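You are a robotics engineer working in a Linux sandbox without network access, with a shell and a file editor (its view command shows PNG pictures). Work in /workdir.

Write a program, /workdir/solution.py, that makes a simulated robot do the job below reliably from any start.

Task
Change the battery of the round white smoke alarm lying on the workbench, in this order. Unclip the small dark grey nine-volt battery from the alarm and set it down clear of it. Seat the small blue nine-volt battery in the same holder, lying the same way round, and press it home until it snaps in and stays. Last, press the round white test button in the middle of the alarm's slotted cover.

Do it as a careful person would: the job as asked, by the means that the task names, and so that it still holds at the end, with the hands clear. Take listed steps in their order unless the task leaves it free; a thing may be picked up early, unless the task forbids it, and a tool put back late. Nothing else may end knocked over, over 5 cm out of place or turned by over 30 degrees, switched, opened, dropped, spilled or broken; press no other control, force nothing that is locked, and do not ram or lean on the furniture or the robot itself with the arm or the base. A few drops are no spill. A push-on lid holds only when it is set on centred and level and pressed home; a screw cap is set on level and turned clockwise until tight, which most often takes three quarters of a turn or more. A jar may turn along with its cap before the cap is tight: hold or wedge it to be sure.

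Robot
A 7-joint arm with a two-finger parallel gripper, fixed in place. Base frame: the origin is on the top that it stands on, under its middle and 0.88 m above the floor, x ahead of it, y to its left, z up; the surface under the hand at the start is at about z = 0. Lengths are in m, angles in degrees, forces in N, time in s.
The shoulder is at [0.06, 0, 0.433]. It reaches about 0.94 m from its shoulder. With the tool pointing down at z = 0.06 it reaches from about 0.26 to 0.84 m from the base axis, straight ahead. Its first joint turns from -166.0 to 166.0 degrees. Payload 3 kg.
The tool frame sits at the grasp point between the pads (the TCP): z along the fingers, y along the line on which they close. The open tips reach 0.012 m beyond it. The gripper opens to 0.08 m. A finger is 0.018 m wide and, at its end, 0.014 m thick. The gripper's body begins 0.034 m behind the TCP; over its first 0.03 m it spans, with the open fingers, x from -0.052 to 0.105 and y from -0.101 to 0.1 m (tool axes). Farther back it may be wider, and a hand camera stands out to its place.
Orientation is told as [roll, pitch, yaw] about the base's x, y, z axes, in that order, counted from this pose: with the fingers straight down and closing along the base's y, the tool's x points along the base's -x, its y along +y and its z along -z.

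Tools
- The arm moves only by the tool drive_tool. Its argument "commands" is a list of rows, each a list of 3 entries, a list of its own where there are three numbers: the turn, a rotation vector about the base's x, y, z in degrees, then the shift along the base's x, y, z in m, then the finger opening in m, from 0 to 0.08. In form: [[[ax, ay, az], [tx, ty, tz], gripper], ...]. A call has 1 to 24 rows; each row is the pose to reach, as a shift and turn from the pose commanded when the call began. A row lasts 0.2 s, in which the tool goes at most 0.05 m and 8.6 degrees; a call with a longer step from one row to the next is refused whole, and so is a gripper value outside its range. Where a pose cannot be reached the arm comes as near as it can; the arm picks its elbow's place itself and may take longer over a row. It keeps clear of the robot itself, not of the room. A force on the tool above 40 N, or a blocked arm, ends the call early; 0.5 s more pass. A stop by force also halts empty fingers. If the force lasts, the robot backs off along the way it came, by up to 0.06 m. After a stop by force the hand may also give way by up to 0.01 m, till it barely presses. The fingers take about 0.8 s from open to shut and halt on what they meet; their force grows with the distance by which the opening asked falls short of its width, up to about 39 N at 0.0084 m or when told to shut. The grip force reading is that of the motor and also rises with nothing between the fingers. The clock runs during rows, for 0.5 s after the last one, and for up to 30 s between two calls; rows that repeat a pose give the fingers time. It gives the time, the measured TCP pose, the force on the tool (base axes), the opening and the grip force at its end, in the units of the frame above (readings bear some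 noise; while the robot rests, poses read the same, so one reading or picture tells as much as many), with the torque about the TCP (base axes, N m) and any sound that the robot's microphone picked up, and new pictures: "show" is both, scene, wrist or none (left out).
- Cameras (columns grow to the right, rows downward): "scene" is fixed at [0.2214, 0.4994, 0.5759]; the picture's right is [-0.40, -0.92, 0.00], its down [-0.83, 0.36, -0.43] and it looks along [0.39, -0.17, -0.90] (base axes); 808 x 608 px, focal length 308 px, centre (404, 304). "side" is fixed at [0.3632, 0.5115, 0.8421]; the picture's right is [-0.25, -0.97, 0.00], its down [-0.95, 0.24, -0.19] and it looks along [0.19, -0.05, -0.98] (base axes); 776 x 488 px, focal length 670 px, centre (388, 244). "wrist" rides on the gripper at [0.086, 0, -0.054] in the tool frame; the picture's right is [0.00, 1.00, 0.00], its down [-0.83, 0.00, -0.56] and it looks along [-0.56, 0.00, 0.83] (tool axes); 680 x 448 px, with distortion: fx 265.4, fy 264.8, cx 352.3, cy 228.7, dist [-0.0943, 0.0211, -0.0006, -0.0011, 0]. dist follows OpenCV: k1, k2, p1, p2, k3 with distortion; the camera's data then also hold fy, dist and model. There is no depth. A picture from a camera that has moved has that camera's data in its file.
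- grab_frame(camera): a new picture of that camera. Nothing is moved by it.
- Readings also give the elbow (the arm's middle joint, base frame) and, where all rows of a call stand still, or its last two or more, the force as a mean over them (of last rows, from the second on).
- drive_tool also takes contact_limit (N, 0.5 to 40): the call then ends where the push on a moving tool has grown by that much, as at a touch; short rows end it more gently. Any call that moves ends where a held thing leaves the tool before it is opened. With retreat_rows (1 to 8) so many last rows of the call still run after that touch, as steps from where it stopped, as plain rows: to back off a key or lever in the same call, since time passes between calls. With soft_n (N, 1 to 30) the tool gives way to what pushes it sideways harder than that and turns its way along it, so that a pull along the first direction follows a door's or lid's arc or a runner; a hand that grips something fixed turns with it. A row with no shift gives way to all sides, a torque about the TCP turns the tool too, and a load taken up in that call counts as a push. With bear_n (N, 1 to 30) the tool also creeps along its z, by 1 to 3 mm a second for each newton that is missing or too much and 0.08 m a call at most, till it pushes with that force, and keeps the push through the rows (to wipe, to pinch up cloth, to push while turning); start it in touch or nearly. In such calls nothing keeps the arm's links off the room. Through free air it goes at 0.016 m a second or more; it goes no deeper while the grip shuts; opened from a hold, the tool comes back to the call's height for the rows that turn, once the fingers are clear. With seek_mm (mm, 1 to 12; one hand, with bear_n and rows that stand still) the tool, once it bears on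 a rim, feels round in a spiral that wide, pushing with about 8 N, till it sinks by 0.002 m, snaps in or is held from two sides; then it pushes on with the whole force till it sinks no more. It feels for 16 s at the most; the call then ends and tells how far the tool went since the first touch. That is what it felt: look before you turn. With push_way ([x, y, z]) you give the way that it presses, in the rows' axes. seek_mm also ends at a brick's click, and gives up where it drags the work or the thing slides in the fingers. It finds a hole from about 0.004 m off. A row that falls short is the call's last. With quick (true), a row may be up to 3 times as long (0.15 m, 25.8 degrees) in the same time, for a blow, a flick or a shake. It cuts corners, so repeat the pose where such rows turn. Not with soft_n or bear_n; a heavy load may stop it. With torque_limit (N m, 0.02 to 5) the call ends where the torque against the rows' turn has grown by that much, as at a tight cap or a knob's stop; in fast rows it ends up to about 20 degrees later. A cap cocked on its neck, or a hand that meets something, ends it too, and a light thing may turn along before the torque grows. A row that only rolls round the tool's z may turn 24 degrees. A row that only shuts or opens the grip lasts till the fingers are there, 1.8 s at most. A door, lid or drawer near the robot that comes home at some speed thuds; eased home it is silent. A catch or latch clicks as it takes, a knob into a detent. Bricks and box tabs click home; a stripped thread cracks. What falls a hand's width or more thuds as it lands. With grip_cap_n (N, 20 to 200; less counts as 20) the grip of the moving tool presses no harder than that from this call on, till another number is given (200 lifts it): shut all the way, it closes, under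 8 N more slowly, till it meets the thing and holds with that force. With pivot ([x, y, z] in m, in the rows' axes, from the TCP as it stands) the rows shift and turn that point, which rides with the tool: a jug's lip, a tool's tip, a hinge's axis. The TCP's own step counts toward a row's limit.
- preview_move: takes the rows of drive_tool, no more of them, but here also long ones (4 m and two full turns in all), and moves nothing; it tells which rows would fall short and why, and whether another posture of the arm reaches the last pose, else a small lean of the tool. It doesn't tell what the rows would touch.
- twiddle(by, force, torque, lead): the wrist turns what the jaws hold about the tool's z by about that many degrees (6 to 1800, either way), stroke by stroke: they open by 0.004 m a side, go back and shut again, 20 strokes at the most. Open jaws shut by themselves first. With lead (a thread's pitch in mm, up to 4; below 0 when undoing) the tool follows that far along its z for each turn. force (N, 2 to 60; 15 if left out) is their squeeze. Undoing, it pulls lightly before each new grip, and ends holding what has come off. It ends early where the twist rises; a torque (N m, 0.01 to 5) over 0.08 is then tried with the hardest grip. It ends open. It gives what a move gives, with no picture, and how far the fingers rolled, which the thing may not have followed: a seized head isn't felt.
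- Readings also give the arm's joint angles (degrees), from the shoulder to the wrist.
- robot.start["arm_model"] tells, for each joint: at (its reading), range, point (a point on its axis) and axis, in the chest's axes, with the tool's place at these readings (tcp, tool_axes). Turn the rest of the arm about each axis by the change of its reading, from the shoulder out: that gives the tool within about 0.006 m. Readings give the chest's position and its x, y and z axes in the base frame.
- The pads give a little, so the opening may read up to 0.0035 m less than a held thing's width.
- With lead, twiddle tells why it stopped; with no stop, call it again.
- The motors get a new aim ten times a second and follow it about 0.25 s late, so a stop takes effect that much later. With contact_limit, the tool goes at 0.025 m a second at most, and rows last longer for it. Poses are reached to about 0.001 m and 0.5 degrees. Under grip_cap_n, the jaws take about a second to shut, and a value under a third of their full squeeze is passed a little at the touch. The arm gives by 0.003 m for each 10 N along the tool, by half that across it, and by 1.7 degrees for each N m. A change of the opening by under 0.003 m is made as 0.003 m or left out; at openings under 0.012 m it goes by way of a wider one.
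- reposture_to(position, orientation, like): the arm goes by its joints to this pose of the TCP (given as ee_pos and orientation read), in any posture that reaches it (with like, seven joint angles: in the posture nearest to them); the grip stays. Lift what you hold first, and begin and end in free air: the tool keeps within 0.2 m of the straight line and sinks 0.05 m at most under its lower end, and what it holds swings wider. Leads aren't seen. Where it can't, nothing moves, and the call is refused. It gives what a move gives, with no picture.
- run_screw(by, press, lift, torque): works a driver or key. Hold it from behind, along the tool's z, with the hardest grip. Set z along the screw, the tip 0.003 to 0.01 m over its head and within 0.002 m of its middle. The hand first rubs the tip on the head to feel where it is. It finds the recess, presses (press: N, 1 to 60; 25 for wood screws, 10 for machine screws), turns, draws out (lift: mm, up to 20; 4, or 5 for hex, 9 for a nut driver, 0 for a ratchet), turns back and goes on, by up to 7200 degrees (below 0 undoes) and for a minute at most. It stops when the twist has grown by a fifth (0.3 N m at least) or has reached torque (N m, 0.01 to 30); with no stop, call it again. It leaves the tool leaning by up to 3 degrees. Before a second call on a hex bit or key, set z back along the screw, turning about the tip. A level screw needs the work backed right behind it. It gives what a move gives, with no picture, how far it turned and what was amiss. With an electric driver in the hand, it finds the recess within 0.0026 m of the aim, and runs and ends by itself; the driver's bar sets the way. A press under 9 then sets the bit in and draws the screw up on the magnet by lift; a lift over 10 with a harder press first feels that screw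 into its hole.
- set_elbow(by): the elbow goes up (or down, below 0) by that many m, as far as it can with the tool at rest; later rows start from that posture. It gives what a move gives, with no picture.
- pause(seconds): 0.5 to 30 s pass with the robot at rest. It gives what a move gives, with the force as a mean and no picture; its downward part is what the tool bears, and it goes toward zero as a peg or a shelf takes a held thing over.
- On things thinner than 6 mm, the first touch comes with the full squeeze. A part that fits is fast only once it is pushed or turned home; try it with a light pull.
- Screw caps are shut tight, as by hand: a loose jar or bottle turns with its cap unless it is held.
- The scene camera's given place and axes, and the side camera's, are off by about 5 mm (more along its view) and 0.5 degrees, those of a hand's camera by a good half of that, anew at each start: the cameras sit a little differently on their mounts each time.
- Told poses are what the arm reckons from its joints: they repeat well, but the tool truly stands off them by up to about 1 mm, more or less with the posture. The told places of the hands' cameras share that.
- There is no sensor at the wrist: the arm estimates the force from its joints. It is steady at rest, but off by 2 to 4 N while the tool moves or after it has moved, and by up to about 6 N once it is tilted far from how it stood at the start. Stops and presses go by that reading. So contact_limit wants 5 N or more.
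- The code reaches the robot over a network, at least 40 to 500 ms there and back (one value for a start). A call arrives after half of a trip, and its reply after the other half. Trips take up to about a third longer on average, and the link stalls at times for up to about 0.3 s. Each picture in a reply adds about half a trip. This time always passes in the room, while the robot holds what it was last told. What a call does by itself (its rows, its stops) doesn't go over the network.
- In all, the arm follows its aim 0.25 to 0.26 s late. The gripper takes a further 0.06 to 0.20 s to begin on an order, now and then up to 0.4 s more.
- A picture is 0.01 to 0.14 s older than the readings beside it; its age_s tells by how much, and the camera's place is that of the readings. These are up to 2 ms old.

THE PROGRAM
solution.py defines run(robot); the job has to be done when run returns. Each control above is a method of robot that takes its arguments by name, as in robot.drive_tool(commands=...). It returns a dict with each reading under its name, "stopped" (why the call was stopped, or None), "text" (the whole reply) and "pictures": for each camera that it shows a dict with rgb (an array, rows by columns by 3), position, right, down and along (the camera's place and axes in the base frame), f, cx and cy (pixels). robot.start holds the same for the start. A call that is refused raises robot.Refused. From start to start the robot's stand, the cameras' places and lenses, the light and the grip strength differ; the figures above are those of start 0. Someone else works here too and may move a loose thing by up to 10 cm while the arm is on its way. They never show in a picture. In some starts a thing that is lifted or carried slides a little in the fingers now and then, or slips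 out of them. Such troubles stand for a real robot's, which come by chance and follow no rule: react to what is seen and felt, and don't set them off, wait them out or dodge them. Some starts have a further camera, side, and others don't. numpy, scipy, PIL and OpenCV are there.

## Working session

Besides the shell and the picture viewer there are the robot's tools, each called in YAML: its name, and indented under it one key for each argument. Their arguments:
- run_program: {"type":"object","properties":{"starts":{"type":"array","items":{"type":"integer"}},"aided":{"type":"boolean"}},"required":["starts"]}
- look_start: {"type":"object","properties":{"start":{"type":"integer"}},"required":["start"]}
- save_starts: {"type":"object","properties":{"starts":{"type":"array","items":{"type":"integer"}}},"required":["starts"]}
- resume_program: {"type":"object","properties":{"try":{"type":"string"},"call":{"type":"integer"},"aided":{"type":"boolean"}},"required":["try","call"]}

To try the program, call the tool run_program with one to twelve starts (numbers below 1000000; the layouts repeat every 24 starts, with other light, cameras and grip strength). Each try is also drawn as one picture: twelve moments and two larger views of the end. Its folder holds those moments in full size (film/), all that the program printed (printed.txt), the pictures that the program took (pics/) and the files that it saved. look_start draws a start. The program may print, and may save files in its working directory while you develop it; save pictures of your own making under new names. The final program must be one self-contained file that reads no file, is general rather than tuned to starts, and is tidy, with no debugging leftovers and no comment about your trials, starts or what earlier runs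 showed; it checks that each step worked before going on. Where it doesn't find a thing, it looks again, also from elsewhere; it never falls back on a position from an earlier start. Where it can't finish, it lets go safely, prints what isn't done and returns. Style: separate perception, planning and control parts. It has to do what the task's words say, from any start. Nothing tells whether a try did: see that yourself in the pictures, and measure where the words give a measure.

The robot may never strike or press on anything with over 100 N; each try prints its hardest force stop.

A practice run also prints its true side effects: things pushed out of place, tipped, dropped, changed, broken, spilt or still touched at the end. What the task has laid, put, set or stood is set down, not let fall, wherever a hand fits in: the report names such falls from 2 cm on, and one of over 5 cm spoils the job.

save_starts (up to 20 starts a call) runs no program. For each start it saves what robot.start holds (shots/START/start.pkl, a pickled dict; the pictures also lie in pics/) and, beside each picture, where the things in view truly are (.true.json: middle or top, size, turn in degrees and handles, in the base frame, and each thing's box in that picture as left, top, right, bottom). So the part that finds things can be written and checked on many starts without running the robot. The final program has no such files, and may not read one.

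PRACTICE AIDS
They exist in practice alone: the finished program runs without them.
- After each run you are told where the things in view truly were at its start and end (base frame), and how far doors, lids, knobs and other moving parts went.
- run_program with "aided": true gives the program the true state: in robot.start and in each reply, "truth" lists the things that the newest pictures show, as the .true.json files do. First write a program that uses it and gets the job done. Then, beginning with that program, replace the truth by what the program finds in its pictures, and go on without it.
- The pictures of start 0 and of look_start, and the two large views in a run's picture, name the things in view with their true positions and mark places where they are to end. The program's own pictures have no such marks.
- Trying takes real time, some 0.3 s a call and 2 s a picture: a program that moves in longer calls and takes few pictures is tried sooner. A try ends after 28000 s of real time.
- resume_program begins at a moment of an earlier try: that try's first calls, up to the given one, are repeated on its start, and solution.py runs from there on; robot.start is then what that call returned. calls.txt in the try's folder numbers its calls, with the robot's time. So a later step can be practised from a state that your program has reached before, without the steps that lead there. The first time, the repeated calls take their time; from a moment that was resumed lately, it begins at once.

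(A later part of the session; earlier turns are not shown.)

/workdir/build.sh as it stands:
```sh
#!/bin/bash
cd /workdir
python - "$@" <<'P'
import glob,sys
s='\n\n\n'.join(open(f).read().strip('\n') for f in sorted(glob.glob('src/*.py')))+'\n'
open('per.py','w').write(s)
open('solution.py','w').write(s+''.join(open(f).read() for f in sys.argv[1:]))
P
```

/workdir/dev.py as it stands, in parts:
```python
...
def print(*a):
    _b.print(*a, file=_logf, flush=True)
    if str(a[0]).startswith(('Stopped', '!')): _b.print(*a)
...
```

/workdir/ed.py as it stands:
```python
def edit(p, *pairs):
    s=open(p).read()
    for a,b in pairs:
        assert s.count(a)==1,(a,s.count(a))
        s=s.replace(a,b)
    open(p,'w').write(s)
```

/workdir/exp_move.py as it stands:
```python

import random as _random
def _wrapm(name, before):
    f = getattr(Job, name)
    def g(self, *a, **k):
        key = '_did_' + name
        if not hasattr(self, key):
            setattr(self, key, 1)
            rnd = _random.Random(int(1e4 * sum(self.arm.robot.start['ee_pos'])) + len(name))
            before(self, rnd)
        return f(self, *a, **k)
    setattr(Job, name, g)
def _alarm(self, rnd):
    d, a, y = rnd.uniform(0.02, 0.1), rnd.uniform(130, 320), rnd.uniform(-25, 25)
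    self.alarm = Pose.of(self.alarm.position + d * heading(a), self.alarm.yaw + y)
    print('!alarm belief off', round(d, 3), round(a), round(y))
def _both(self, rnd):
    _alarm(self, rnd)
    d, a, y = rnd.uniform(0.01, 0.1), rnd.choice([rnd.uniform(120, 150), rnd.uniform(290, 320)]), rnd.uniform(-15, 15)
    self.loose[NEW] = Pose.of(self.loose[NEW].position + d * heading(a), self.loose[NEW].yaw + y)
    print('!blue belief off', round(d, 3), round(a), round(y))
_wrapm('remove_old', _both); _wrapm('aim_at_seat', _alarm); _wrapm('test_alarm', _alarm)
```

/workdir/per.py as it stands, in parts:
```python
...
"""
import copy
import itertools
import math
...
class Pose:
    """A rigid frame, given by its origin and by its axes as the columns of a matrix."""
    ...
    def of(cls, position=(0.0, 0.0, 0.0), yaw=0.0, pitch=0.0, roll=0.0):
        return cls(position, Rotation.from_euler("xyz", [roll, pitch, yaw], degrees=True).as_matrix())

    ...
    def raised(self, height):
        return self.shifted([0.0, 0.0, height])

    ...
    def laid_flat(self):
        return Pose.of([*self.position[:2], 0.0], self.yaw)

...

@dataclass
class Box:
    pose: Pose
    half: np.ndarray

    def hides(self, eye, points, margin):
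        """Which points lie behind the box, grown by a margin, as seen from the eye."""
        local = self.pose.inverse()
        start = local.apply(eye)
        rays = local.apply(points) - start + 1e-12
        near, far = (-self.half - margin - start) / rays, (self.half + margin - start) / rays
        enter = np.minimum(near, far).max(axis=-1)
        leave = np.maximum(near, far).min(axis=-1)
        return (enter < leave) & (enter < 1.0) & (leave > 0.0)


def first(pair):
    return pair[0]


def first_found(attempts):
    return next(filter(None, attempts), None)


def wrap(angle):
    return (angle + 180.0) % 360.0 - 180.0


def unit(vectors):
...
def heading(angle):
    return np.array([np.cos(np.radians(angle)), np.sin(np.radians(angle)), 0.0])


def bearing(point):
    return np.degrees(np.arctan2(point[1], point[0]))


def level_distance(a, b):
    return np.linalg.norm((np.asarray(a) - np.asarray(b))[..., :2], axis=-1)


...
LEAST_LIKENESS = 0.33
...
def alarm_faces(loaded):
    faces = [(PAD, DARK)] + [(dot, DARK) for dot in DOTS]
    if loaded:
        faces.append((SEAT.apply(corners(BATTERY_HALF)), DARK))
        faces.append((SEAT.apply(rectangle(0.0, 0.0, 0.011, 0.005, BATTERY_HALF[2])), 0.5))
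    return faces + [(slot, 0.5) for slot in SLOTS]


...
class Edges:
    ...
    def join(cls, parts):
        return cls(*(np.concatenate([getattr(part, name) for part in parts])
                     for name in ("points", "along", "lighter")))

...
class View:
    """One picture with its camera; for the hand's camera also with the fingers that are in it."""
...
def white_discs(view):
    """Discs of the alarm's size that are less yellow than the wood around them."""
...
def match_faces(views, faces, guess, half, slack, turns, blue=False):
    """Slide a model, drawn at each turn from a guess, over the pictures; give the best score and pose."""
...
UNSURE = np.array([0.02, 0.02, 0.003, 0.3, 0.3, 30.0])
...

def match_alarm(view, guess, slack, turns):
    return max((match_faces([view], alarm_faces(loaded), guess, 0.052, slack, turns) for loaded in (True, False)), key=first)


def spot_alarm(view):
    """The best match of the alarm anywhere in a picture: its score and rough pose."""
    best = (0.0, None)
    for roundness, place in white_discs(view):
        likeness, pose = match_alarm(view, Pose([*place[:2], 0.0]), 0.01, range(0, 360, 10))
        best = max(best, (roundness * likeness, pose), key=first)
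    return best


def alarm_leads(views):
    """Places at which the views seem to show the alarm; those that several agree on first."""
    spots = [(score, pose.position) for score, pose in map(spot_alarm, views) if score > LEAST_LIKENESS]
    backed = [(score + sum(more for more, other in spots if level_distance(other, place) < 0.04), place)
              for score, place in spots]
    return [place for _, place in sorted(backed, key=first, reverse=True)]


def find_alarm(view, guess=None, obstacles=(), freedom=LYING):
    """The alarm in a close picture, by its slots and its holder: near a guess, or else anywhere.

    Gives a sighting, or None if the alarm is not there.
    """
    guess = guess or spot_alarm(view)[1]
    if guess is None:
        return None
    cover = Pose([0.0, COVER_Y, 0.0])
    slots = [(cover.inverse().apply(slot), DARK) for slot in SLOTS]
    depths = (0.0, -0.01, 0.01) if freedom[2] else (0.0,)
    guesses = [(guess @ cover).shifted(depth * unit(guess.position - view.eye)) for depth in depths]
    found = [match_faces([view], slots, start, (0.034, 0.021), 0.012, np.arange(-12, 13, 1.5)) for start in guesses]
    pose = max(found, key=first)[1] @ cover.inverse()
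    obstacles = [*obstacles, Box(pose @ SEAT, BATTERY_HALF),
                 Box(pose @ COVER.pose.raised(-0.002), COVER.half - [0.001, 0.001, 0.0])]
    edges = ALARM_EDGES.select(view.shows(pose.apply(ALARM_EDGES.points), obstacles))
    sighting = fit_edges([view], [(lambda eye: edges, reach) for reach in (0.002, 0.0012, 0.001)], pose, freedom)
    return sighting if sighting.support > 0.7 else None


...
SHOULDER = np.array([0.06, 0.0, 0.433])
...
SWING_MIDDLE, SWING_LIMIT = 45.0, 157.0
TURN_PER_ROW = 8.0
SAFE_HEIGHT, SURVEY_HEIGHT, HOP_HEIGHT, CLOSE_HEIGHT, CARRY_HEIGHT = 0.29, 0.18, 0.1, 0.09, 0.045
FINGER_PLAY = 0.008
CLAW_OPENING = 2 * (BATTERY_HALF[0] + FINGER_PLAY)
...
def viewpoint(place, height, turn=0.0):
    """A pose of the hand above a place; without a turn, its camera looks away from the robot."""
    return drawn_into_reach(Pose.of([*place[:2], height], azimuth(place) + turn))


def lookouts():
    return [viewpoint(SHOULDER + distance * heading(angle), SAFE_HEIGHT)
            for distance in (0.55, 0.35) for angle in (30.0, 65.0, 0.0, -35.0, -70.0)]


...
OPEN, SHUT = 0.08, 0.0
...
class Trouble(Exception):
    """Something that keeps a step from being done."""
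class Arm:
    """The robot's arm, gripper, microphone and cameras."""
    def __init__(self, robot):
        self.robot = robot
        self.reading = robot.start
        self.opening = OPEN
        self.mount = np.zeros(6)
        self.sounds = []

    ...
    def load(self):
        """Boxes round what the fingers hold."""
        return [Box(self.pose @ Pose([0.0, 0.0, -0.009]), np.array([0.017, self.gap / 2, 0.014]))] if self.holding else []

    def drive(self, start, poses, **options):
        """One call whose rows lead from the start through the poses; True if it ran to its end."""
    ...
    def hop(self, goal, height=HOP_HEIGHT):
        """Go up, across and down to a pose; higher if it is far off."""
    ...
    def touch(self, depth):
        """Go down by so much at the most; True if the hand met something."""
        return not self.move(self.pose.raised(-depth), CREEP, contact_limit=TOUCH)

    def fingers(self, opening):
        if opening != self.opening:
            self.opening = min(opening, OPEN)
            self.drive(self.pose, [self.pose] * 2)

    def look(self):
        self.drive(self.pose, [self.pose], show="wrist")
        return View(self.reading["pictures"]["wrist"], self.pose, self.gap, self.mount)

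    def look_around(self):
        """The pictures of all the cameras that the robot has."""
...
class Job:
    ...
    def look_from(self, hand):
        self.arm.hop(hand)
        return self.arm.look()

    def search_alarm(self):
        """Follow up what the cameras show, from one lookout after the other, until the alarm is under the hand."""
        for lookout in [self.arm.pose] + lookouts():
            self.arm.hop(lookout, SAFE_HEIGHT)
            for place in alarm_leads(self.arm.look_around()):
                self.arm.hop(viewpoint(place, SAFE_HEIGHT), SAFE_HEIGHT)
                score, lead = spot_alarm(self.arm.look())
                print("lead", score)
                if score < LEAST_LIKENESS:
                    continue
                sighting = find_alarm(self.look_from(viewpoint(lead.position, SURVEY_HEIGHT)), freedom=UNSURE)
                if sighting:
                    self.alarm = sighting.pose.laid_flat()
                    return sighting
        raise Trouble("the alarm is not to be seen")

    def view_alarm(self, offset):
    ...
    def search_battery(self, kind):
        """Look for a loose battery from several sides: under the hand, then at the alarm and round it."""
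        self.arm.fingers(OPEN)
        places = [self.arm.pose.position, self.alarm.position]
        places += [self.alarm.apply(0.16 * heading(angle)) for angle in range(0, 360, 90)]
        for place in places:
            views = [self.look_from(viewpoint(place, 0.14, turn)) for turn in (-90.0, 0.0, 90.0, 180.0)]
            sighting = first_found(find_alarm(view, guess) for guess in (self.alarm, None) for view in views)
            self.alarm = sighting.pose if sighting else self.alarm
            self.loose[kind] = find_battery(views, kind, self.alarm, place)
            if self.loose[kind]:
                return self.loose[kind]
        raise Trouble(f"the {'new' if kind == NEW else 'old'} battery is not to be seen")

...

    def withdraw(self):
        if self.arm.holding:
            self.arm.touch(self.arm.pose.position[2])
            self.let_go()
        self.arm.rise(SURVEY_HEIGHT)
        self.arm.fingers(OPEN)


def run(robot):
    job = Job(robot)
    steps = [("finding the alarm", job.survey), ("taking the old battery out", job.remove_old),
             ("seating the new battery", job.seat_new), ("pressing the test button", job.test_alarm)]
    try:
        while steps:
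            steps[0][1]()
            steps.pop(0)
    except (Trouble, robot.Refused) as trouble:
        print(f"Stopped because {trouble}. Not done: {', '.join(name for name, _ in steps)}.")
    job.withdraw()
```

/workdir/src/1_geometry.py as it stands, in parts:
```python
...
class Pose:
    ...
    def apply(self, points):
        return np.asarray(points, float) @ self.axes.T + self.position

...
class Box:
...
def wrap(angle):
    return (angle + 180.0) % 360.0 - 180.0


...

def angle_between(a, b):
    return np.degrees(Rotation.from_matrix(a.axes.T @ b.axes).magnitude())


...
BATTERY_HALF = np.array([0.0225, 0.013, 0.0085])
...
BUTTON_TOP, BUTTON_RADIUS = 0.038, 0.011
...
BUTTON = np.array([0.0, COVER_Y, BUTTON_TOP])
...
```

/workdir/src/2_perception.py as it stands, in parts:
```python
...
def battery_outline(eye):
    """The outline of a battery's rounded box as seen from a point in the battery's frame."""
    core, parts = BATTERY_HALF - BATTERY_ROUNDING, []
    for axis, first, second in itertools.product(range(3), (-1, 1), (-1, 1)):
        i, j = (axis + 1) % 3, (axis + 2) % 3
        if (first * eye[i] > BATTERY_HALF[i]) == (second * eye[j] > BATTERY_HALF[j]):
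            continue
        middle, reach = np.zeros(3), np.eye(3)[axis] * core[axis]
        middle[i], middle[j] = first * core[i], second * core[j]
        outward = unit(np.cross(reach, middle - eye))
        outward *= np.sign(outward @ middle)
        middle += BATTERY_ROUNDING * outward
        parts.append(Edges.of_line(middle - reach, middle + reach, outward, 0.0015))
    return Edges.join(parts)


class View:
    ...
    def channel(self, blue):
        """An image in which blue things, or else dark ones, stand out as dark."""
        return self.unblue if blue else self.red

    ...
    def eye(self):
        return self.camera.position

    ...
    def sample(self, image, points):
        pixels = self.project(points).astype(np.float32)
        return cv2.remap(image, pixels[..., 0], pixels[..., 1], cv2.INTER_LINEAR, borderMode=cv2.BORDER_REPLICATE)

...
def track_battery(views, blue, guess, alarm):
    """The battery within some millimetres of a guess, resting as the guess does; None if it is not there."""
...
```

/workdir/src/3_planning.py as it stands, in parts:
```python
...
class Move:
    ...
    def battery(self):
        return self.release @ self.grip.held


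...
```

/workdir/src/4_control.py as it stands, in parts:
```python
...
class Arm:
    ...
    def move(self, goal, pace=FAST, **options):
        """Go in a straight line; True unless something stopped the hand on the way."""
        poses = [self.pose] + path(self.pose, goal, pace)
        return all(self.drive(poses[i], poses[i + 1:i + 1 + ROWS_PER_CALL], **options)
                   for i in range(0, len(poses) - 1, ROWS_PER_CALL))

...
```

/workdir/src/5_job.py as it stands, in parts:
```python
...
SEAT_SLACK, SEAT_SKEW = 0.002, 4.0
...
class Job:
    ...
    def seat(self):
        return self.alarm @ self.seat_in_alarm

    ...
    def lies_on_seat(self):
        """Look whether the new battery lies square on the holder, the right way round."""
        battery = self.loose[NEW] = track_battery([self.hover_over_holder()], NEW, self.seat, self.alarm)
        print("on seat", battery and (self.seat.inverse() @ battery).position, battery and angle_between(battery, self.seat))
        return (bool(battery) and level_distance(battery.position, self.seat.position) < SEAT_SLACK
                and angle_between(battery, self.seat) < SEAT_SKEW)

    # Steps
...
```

```bash
cd /workdir && cp -r src src_v2 && cat > e21.py <<'E'
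from ed import edit
edit('src/2_perception.py',
('''def spot_alarm(view):
    """The best match of the alarm anywhere in a picture: its score and rough pose."""
    best = (0.0, None)
    for roundness, place in white_discs(view):
        likeness, pose = match_alarm(view, Pose([*place[:2], 0.0]), 0.01, range(0, 360, 10))
        best = max(best, (roundness * likeness, pose), key=first)
    return best


def alarm_leads(views):
    """Places at which the views seem to show the alarm; those that several agree on first."""
    spots = [(score, pose.position) for score, pose in map(spot_alarm, views) if score > LEAST_LIKENESS]
    backed = [(score + sum(more for more, other in spots if level_distance(other, place) < 0.04), place)
              for score, place in spots]
    return [place for _, place in sorted(backed, key=first, reverse=True)]
''','''@dataclass
class Lead:
    """A rough pose at which a picture, taken from an eye point, seems to show the alarm."""
    score: float
    pose: Pose
    eye: np.ndarray

    def agrees_with(self, other):
        return level_distance(self.pose.position, other.pose.position) < 0.04


def alarm_leads(view):
    """The matches of the alarm anywhere in a picture, the best first."""
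    leads = []
    for roundness, place in white_discs(view):
        guess = Pose([*place[:2], 0.0])
        likeness, pose = max((match_faces([view], alarm_faces(loaded), guess, 0.052, 0.01, range(0, 360, 10))
                              for loaded in (True, False)), key=first)
        leads.append(Lead(roundness * likeness, pose, view.eye))
    return sorted(leads, key=lambda lead: -lead.score)


def agreed_lead(leads):
    """The likeliest lead that one from another eye point bears out; None if there is none."""
    pairs = [(a.score + b.score, a) for a, b in itertools.combinations(leads, 2)
             if a.agrees_with(b) and np.linalg.norm(a.eye - b.eye) > 0.05]
    return max(pairs, key=first)[1] if pairs else None
'''),
('''def match_alarm(view, guess, slack, turns):
    return max((match_faces([view], alarm_faces(loaded), guess, 0.052, slack, turns) for loaded in (True, False)), key=first)


''',''),
('''    guess = guess or spot_alarm(view)[1]
''','''    guess = guess or first_found(lead.pose for lead in alarm_leads(view))
'''))
edit('src/3_planning.py',
('''def lookouts():
    return [viewpoint(SHOULDER + distance * heading(angle), SAFE_HEIGHT)
            for distance in (0.55, 0.35) for angle in (30.0, 65.0, 0.0, -35.0, -70.0)]
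''','''def lookouts(home, leads):
    """Poses a short way from one that is known to be free: toward the likeliest lead, or toward the robot."""
    likeliest = max(leads, key=lambda lead: lead.score).pose.position if leads else home.position
    poses = []
    for place, step in ((likeliest, 0.15), (SHOULDER, 0.12), (likeliest, 0.3)):
        way = heading(bearing(place - home.position))
        spot = home.position + min(step, level_distance(place, home.position)) * way
        all_round = [viewpoint(spot, home.position[2], turn) for turn in QUARTERS]
        poses += sorted(all_round, key=lambda pose: -pose.axes[:, 0] @ way)
    return poses
'''),
('''TURN_PER_ROW = 8.0
''','''TURN_PER_ROW = 8.0
QUARTERS = (-90.0, 0.0, 90.0, 180.0)
'''))
edit('src/4_control.py',
('''        self.opening = OPEN
        self.mount''','''        self.opening = OPEN
        self.gripped_at = self.pose
        self.mount'''),
('''            self.drive(self.pose, [self.pose] * 2)

''','''            self.drive(self.pose, [self.pose] * 2)
            self.gripped_at = self.pose

'''))
edit('src/5_job.py',
('''    def search_alarm(self):
        """Follow up what the cameras show, from one lookout after the other, until the alarm is under the hand."""
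        for lookout in [self.arm.pose] + lookouts():
            self.arm.hop(lookout, SAFE_HEIGHT)
            for place in alarm_leads(self.arm.look_around()):
                self.arm.hop(viewpoint(place, SAFE_HEIGHT), SAFE_HEIGHT)
                score, lead = spot_alarm(self.arm.look())
                print("lead", score)
                if score < LEAST_LIKENESS:
                    continue
                sighting = find_alarm(self.look_from(viewpoint(lead.position, SURVEY_HEIGHT)), freedom=UNSURE)
                if sighting:
                    self.alarm = sighting.pose.laid_flat()
                    return sighting
        raise Trouble("the alarm is not to be seen")
''','''    def leads_from(self, hand):
        self.arm.hop(hand)
        return [lead for view in self.arm.look_around() for lead in alarm_leads(view) if lead.score > LEAST_LIKENESS]

    def search_alarm(self):
        """Look about until two views agree on a place, and the alarm is then found under the hand there."""
        home = viewpoint(self.alarm.position, SURVEY_HEIGHT) if self.alarm else self.arm.pose
        leads = self.leads_from(home)
        untried = lookouts(home, leads)
        while True:
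            agreed = agreed_lead(leads)
            print("leads", [(round(l.score, 2), l.pose.position[:2]) for l in leads], bool(agreed))
            if agreed:
                view = self.look_from(viewpoint(agreed.pose.position, SURVEY_HEIGHT))
                sighting = find_alarm(view, None, self.arm.load, UNSURE)
                if sighting:
                    self.alarm = sighting.pose.laid_flat()
                    return sighting
                leads = [lead for lead in leads if not lead.agrees_with(agreed)]
            if not untried:
                raise Trouble("the alarm is not to be seen")
            leads += self.leads_from(untried.pop(0))
'''),
('''for turn in (-90.0, 0.0, 90.0, 180.0)]''','''for turn in QUARTERS]'''),
('''    def withdraw(self):
        if self.arm.holding:
            self.arm.touch(self.arm.pose.position[2])
''','''    def withdraw(self):
        """Put back what the hand still holds, and bring the hand clear."""
        if self.arm.holding:
            with contextlib.suppress(Trouble):
                self.arm.hop(self.arm.gripped_at.raised(0.02))
            self.arm.touch(self.arm.pose.position[2])
'''),
('''    except (Trouble, robot.Refused) as trouble:
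        print(f"Stopped because {trouble}. Not done''','''    except Exception as trouble:
        print(f"Stopped: {trouble}. Not done'''))
edit('src/1_geometry.py', ('import copy\n', 'import contextlib\nimport copy\n'))
E
python e21.py && ./build.sh && cat > t21.py <<'E'
import pickle, glob, json, time, numpy as np
from per import *
from multiprocessing import Pool
def one(s):
    st = pickle.load(open(f'shots/{s}/start.pkl','rb'))
    for f in glob.glob(f'shots/{s}/pics/*.true.json'):
        d = json.load(open(f))
        for t in (d if isinstance(d, list) else d.get('things', d)):
            if isinstance(t, dict) and t.get('name') == 'smoke alarm': tr = np.array(t['centre'])
    hand = Pose.of(st['ee_pos'], *st['orientation'][::-1])
    L = {}
    for name, pic in st['pictures'].items():
        v = View(pic, hand, 0.08) if name == 'wrist' else View(pic)
        L[name] = [l for l in alarm_leads(v) if l.score > LEAST_LIKENESS]
    out = [f"{n}:" + ','.join(f"{l.score:.2f}@{level_distance(l.pose.position, tr):.2f}" for l in ls) for n, ls in L.items()]
    a = agreed_lead(sum(L.values(), [])); b = agreed_lead(L['wrist'] + L['scene'])
    lo = lookouts(hand, L['wrist'] + L['scene'])
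    return s, out, a and round(level_distance(a.pose.position, tr), 3), b and round(level_distance(b.pose.position, tr), 3), np.round(lo[0].position, 2), round(lo[0].yaw), all(map(reachable, lo))
cv2.setNumThreads(1)
with Pool(6) as P:
    for r in P.map(one, range(24)): print(*r)
E
python t21.py
```

```text
0 ['scene:0.74@0.01', 'wrist:0.72@0.00,0.43@0.39,0.37@0.72,0.33@0.27', 'side:0.68@0.01'] 0.005 0.001 [0.51 0.49 0.26] 47 True
1 ['scene:0.69@0.01', 'wrist:0.67@0.01,0.39@0.20', 'side:0.68@0.00'] 0.008 0.008 [0.46 0.48 0.25] 50 True
2 ['scene:0.76@0.01', 'wrist:0.65@0.00', 'side:0.64@0.00,0.36@0.37'] 0.007 0.001 [0.44 0.43 0.23] 49 True
3 ['scene:0.75@0.00,0.45@0.95', 'wrist:0.67@0.00', 'side:0.63@0.00,0.33@0.70'] 0.002 0.001 [0.44 0.36 0.26] 43 True
4 ['scene:0.76@0.00', 'wrist:0.64@0.01,0.41@0.85', 'side:0.64@0.01'] 0.003 0.009 [0.26 0.45 0.26] -24 True
5 ['scene:0.52@0.01', 'wrist:0.69@0.01,0.38@0.82', 'side:0.66@0.00'] 0.006 0.006 [0.23 0.49 0.24] -19 True
6 ['scene:0.77@0.01', 'wrist:0.73@0.00,0.47@0.40,0.34@0.82', 'side:0.66@0.01'] 0.005 0.002 [0.4  0.47 0.29] 54 True
7 ['scene:0.76@0.01', 'wrist:0.67@0.01', 'side:0.75@0.01,0.36@0.58'] 0.011 0.012 [0.18 0.53 0.27] -13 True
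8 ['scene:0.74@0.01', 'wrist:0.52@0.01', 'side:0.69@0.00'] 0.006 0.006 [0.44 0.4  0.26] 46 True
9 ['scene:0.77@0.00,0.35@1.17', 'wrist:0.47@0.00,0.38@0.73', 'side:0.66@0.00'] 0.005 0.003 [0.48 0.27 0.32] 123 True
10 ['scene:0.75@0.00,0.36@0.93', 'wrist:0.50@0.34,0.41@0.00,0.41@0.73,0.38@0.75', 'side:0.63@0.00'] 0.001 0.003 [0.47 0.24 0.31] 120 True
11 ['scene:0.74@0.01,0.35@0.54', 'wrist:0.63@0.00', 'side:0.58@0.00'] 0.006 0.002 [0.48 0.47 0.31] 48 True
12 ['scene:0.79@0.01,0.33@0.94', 'wrist:0.51@0.00', 'side:0.61@0.00'] 0.009 0.003 [0.46 0.32 0.24] 129 True
13 ['scene:0.71@0.01', 'wrist:0.67@0.00,0.47@0.82', 'side:0.57@0.00'] 0.01 0.004 [0.16 0.5  0.27] -11 True
14 ['scene:0.73@0.00,0.36@0.37', 'wrist:0.63@0.00,0.37@0.33,0.34@0.40,0.34@0.74', 'side:0.63@0.00'] 0.003 0.004 [0.41 0.47 0.31] 53 True
15 ['scene:0.76@0.00,0.39@0.74,0.38@0.97', 'wrist:0.62@0.01', 'side:0.65@0.00'] 0.003 0.006 [0.42 0.38 0.23] 46 True
16 ['scene:0.74@0.01', 'wrist:', 'side:0.73@0.01'] 0.012 None [0.32 0.45 0.33] 60 True
17 ['scene:0.71@0.01,0.35@0.92', 'wrist:0.40@0.33,0.39@0.73', 'side:0.62@0.01'] 0.011 None [0.53 0.19 0.26] 112 True
18 ['scene:0.78@0.01,0.34@0.98', 'wrist:0.57@0.34,0.41@0.74', 'side:0.62@0.00'] 0.008 None [0.49 0.21 0.28] 116 True
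19 ['scene:0.76@0.01,0.43@0.93,0.40@0.95', 'wrist:0.63@0.00', 'side:0.69@0.01,0.43@0.34'] 0.009 0.004 [0.47 0.46 0.32] 48 True
20 ['scene:0.74@0.01', 'wrist:0.49@0.01', 'side:0.67@0.00'] 0.011 0.009 [0.48 0.35 0.23] 130 True
21 ['scene:0.73@0.01', 'wrist:0.69@0.00,0.45@0.80,0.43@0.80', 'side:0.69@0.01'] 0.013 0.004 [0.25 0.45 0.23] -23 True
22 ['scene:0.77@0.01', 'wrist:0.42@0.00', 'side:0.67@0.00'] 0.006 0.003 [0.45 0.43 0.24] 48 True
23 ['scene:0.75@0.00', 'wrist:0.72@0.00,0.46@0.85,0.38@0.62', 'side:0.67@0.00'] 0.001 0.004 [0.15 0.46 0.27] -11 True
```

```bash
cd /workdir && cat > exp_noside.py <<'E'

_init0 = Arm.__init__
def _noside(self, robot):
    robot.start['pictures'].pop('side', None)
    _init0(self, robot)
Arm.__init__ = _noside
E
./build.sh dev.py exp_move.py exp_noside.py
```

```text
(no output)
```

run_program:
  starts: [6,17,18,16]
  aided: true

```text
start 6: the program ran to its end; ended at 182 s after 129 calls; force stops 0; side effects: none; picture: runs/021_start6/film.png
truly, at the start (base frame, m): smoke alarm middle [0.537, 0.509, 0.017], turned -135.0 degrees; smoke alarm test key middle [0.519, 0.528, 0.036], slid to -0.0 (shut 0.0, open 0.002); old nine volt battery middle [0.556, 0.491, 0.031], turned -135.0 degrees; hanging cleat middle [0.453, 0.141, 0.019], turned -132.0 degrees
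truly, at the end (base frame, m): smoke alarm middle [0.535, 0.506, 0.017], turned -136.0 degrees; smoke alarm test key middle [0.517, 0.525, 0.036], slid to -0.0 (shut 0.0, open 0.002); new nine volt battery middle [0.554, 0.488, 0.031], turned -135.0 degrees; old nine volt battery middle [0.431, 0.404, 0.009], turned -136.0 degrees; battery pack middle [0.788, 0.307, 0.031], turned -135.0 degrees; outlet tester middle [0.834, 0.58, 0.011], turned -135.0 degrees; safety goggles middle [0.749, 0.75, 0.037], turned -115.0 degrees; hanging cleat middle [0.453, 0.141, 0.019], turned -132.0 degrees; cup hinge middle [0.629, 0.113, 0.01], turned -105.0 degrees
truly, parts that move: smoke alarm test key slides from 0 (shut) to 2 (open) mm: -0 at the start, -0 to 2 on the way, -0 at the end
!alarm belief off 0.051 283 -13
!blue belief off 0.044 139 -14
!alarm belief off 0.077 175 -25
!alarm belief off 0.051 283 -13

start 17: the program ran to its end; ended at 191 s after 125 calls; force stops 0; side effects: none; picture: runs/021_start17/film.png
truly, at the start (base frame, m): smoke alarm middle [0.467, 0.509, 0.017], turned -135.0 degrees; smoke alarm test key middle [0.448, 0.527, 0.036], slid to -0.0 (shut 0.0, open 0.002); cordless drill direction switch middle [0.515, -0.074, 0.226], slid to -0.0 (shut 0.0, open 0.013); cordless drill chuck middle [0.449, -0.05, 0.19], turned to 0.0 degrees (shut 0.0, open 360.0); cordless drill middle [0.529, -0.087, 0.141], turned 155.0 degrees; cordless drill trigger middle [0.489, -0.069, 0.145], slid to -0.0 (shut 0.0, open 0.008); battery pack middle [0.518, -0.082, 0.031], turned 155.0 degrees; cup hinge middle [0.558, 0.113, 0.01], turned -105.0 degrees; cup hinge middle [0.724, -0.024, 0.01], turned -35.0 degrees;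 hanging cleat middle [0.382, 0.141, 0.019], turned -132.0 degrees; battery charger plug middle [0.868, -0.034, 0.195], turned -135.0 degrees; battery pack middle [0.717, 0.307, 0.031], turned -135.0 degrees; battery charger cord middle [0.884, 0.019, 0.053]; spanner middle [0.689, -0.173, 0.589], turned 123.0 degrees
truly, at the end (base frame, m): smoke alarm middle [0.466, 0.508, 0.017], turned -136.0 degrees; smoke alarm test key middle [0.448, 0.526, 0.036], slid to -0.0 (shut 0.0, open 0.002); new nine volt battery middle [0.485, 0.49, 0.031], turned -135.0 degrees; old nine volt battery middle [0.362, 0.404, 0.009], turned -136.0 degrees; battery pack middle [0.717, 0.307, 0.031], turned -135.0 degrees; outlet tester middle [0.764, 0.58, 0.011], turned -135.0 degrees; safety goggles middle [0.679, 0.75, 0.037], turned -115.0 degrees; hanging cleat middle [0.382, 0.141, 0.019], turned -132.0 degrees; cup hinge middle [0.558, 0.113, 0.01], turned -105.0 degrees
truly, parts that move: smoke alarm test key slides from 0 (shut) to 2 (open) mm: -0 at the start, -0 to 2 on the way, -0 at the end; cordless drill direction switch slides from 0 (shut) to 13 (open) mm: -0 at the start, -0 to -0 on the way, -0 at the end; cordless drill chuck turns from 0 (shut) to 360 (open) degrees: 0 at the start, 0 to 0 on the way, 0 at the end; cordless drill trigger slides from 0 (shut) to 8 (open) mm: -0 at the start, -0 to -0 on the way, -0 at the end
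!alarm belief off 0.063 317 -22
!blue belief off 0.074 301 6
!alarm belief off 0.052 279 12
!alarm belief off 0.063 317 -22

start 18: the program ran to its end; ended at 213 s after 139 calls; force stops 0; side effects: none; picture: runs/021_start18/film.png
truly, at the start (base frame, m): smoke alarm middle [0.467, 0.509, 0.017], turned -135.0 degrees; smoke alarm test key middle [0.448, 0.527, 0.036], slid to -0.0 (shut 0.0, open 0.002); cordless drill direction switch middle [0.515, -0.074, 0.226], slid to -0.0 (shut 0.0, open 0.013); cordless drill chuck middle [0.449, -0.05, 0.19], turned to 0.0 degrees (shut 0.0, open 360.0); cordless drill trigger middle [0.489, -0.069, 0.145], slid to -0.0 (shut 0.0, open 0.008); cordless drill middle [0.529, -0.087, 0.141], turned 155.0 degrees; battery pack middle [0.518, -0.082, 0.031], turned 155.0 degrees; cup hinge middle [0.558, 0.113, 0.01], turned -105.0 degrees; hanging cleat middle [0.382, 0.141, 0.019], turned -132.0 degrees; cup hinge middle [0.724, -0.024, 0.01], turned -35.0 degrees; battery charger plug middle [0.868, -0.034, 0.195], turned -135.0 degrees; battery pack middle [0.717, 0.307, 0.031], turned -135.0 degrees
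truly, at the end (base frame, m): smoke alarm middle [0.464, 0.507, 0.017], turned -136.0 degrees; smoke alarm test key middle [0.446, 0.526, 0.036], slid to -0.0 (shut 0.0, open 0.002); new nine volt battery middle [0.482, 0.489, 0.031], turned -135.0 degrees; old nine volt battery middle [0.359, 0.406, 0.009], turned -135.0 degrees; battery pack middle [0.717, 0.307, 0.031], turned -135.0 degrees; outlet tester middle [0.764, 0.58, 0.011], turned -135.0 degrees; safety goggles middle [0.679, 0.75, 0.037], turned -115.0 degrees; hanging cleat middle [0.382, 0.141, 0.019], turned -132.0 degrees; cup hinge middle [0.558, 0.113, 0.01], turned -105.0 degrees
truly, parts that move: smoke alarm test key slides from 0 (shut) to 2 (open) mm: -0 at the start, -0 to 2 on the way, -0 at the end; cordless drill direction switch slides from 0 (shut) to 13 (open) mm: -0 at the start, -0 to -0 on the way, -0 at the end; cordless drill chuck turns from 0 (shut) to 360 (open) degrees: 0 at the start, 0 to 0 on the way, 0 at the end; cordless drill trigger slides from 0 (shut) to 8 (open) mm: -0 at the start, -0 to -0 on the way, -0 at the end
!alarm belief off 0.051 305 8
!blue belief off 0.06 124 -14
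!alarm belief off 0.088 288 4
!alarm belief off 0.051 305 8

start 16: the program ran to its end; ended at 226 s after 137 calls; force stops 0; side effects: none; picture: runs/021_start16/film.png
truly, at the start (base frame, m): smoke alarm middle [0.467, 0.509, 0.017], turned -135.0 degrees; smoke alarm test key middle [0.448, 0.527, 0.036], slid to -0.0 (shut 0.0, open 0.002); old nine volt battery middle [0.485, 0.491, 0.031], turned -135.0 degrees; hanging cleat middle [0.382, 0.141, 0.019], turned -132.0 degrees
truly, at the end (base frame, m): smoke alarm middle [0.465, 0.508, 0.017], turned -135.0 degrees; smoke alarm test key middle [0.447, 0.526, 0.036], slid to -0.0 (shut 0.0, open 0.002); new nine volt battery middle [0.484, 0.49, 0.031], turned -135.0 degrees; old nine volt battery middle [0.358, 0.405, 0.009], turned -136.0 degrees; battery pack middle [0.717, 0.307, 0.031], turned -135.0 degrees; outlet tester middle [0.764, 0.58, 0.011], turned -135.0 degrees; safety goggles middle [0.679, 0.75, 0.037], turned -115.0 degrees; hanging cleat middle [0.382, 0.141, 0.019], turned -132.0 degrees; cup hinge middle [0.558, 0.113, 0.01], turned -105.0 degrees
truly, parts that move: smoke alarm test key slides from 0 (shut) to 2 (open) mm: -0 at the start, -0 to 2 on the way, -0 at the end
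!alarm belief off 0.098 237 -24
!blue belief off 0.082 124 12
!alarm belief off 0.032 253 4
!alarm belief off 0.098 237 -24
```

```bash
cd /workdir && cp -r src src_dbg && sed -i '/^ *print("\(leads\|calibrated\|error\|merit\|lamp\|plan\|after lifting\|held\|on seat\)"/d' src/*.py && ./build.sh && grep -n "print(" solution.py; awk 'length>120 {print FILENAME": "FNR": "length": "$0}' src/*.py; python - <<'E'
import ast,re
s=open('/workdir/solution.py').read()
t=ast.parse(s)
names=set()
for n in ast.walk(t):
    if isinstance(n,(ast.FunctionDef,ast.ClassDef)): names.add(n.name)
for n in t.body:
    if isinstance(n,ast.Assign):
        for x in ast.walk(n.targets[0]):
            if isinstance(x,ast.Name): names.add(x.id)
    if isinstance(n,(ast.Import,ast.ImportFrom)):
        for a in n.names: names.add(a.asname or a.name)
for n in sorted(names):
    if len(re.findall(r'\b'+n+r'\b',s))<2: print('unused',n)
E
python -m pyflakes solution.py 2>&1 | head; wc solution.py
```

```text
1356:        print(f"Stopped: {trouble}. Not done: {', '.join(name for name, _ in steps)}.")
src/2_perception.py: 444: 122:         inside, outside = (view.sample(view.channel(blue), battery.apply(outline.points + way * outline.lighter)[None])[0]
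src/3_planning.py: 100: 123:         return np.maximum(height, BUTTON_TOP * (level_distance(points, self.alarm.apply(BUTTON)) < BUTTON_RADIUS + margin))
src/4_control.py: 45: 122:         return [Box(self.pose @ Pose([0.0, 0.0, -0.009]), np.array([0.017, self.gap / 2, 0.014]))] if self.holding else []
src/4_control.py: 65: 131:         return np.linalg.norm(goal.position - self.pose.position) < 0.002 and abs(wrap(goal.angles - self.pose.angles)).max() < 2.0
src/5_job.py: 124: 126:             seen = self.loose[kind] = track_battery([self.look_from(move.grip.hand.raised(0.045))], kind, battery, self.alarm)
src/5_job.py: 125: 121:             if not seen or level_distance(seen.position, battery.position) > 0.004 or angle_between(seen, battery) > 6.0:
unused __matmul__
unused run
python3.13: No module named pyflakes
 1357  6946 61110 solution.py
```

```bash
cd /workdir && cat > e22.py <<'E'
from ed import edit
edit('src/2_perception.py',
('''        inside, outside = (view.sample(view.channel(blue), battery.apply(outline.points + way * outline.lighter)[None])[0]
                           for way in (-0.002, 0.002))
''','''        borders = battery.apply([outline.points + way * outline.lighter for way in (-0.002, 0.002)])
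        inside, outside = view.sample(view.channel(blue), borders)
'''),
('''    for axis, first, second in itertools.product(range(3), (-1, 1), (-1, 1)):
        i, j = (axis + 1) % 3, (axis + 2) % 3
        if (first * eye[i] > BATTERY_HALF[i]) == (second * eye[j] > BATTERY_HALF[j]):
''','''    for axis, side_i, side_j in itertools.product(range(3), (-1, 1), (-1, 1)):
        i, j = (axis + 1) % 3, (axis + 2) % 3
        if (side_i * eye[i] > BATTERY_HALF[i]) == (side_j * eye[j] > BATTERY_HALF[j]):
'''),
('''first * core[i], second * core[j]''','''side_i * core[i], side_j * core[j]'''))
edit('src/3_planning.py',
('''        return np.maximum(height, BUTTON_TOP * (level_distance(points, self.alarm.apply(BUTTON)) < BUTTON_RADIUS + margin))
''','''        over_button = level_distance(points, self.alarm.apply(BUTTON)) < BUTTON_RADIUS + margin
        return np.maximum(height, BUTTON_TOP * over_button)
'''))
edit('src/4_control.py',
('''        return [Box(self.pose @ Pose([0.0, 0.0, -0.009]), np.array([0.017, self.gap / 2, 0.014]))] if self.holding else []
''','''        between_fingers = Box(self.pose @ Pose([0.0, 0.0, -0.009]), np.array([0.017, self.gap / 2, 0.014]))
        return [between_fingers] if self.holding else []
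'''),
('''        return np.linalg.norm(goal.position - self.pose.position) < 0.002 and abs(wrap(goal.angles - self.pose.angles)).max() < 2.0
''','''        return (np.linalg.norm(goal.position - self.pose.position) < 0.002
                and abs(wrap(goal.angles - self.pose.angles)).max() < 2.0)
'''))
edit('src/5_job.py',
('''            seen = self.loose[kind] = track_battery([self.look_from(move.grip.hand.raised(0.045))], kind, battery, self.alarm)
            if not seen or level_distance(seen.position, battery.position) > 0.004 or angle_between(seen, battery) > 6.0:
                continue
''','''            view = self.look_from(move.grip.hand.raised(0.045))
            seen = self.loose[kind] = track_battery([view], kind, battery, self.alarm)
            if not (seen and lies_near(seen, battery, 0.004, 6.0)):
                continue
'''),
('''        return (bool(battery) and level_distance(battery.position, self.seat.position) < SEAT_SLACK
                and angle_between(battery, self.seat) < SEAT_SKEW)
''','''        return bool(battery) and lies_near(battery, self.seat, SEAT_SLACK, SEAT_SKEW)
'''))
edit('src/1_geometry.py',
('''def angle_between(a, b):
    return np.degrees(Rotation.from_matrix(a.axes.T @ b.axes).magnitude())
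''','''def lies_near(a, b, distance, angle):
    turn = np.degrees(Rotation.from_matrix(a.axes.T @ b.axes).magnitude())
    return level_distance(a.position, b.position) < distance and turn < angle
'''))
E
python e22.py && ./build.sh && grep -n angle_between solution.py; awk 'length>120' solution.py; python -c "import solution"; tail -20 solution.py
```

```text
        if self.arm.holding:
            with contextlib.suppress(Trouble):
                self.arm.hop(self.arm.gripped_at.raised(0.02))
            self.arm.touch(self.arm.pose.position[2])
            self.let_go()
        self.arm.rise(SURVEY_HEIGHT)
        self.arm.fingers(OPEN)


def run(robot):
    job = Job(robot)
    steps = [("finding the alarm", job.survey), ("taking the old battery out", job.remove_old),
             ("seating the new battery", job.seat_new), ("pressing the test button", job.test_alarm)]
    try:
        while steps:
            steps[0][1]()
            steps.pop(0)
    except Exception as trouble:
        print(f"Stopped: {trouble}. Not done: {', '.join(name for name, _ in steps)}.")
    job.withdraw()
```

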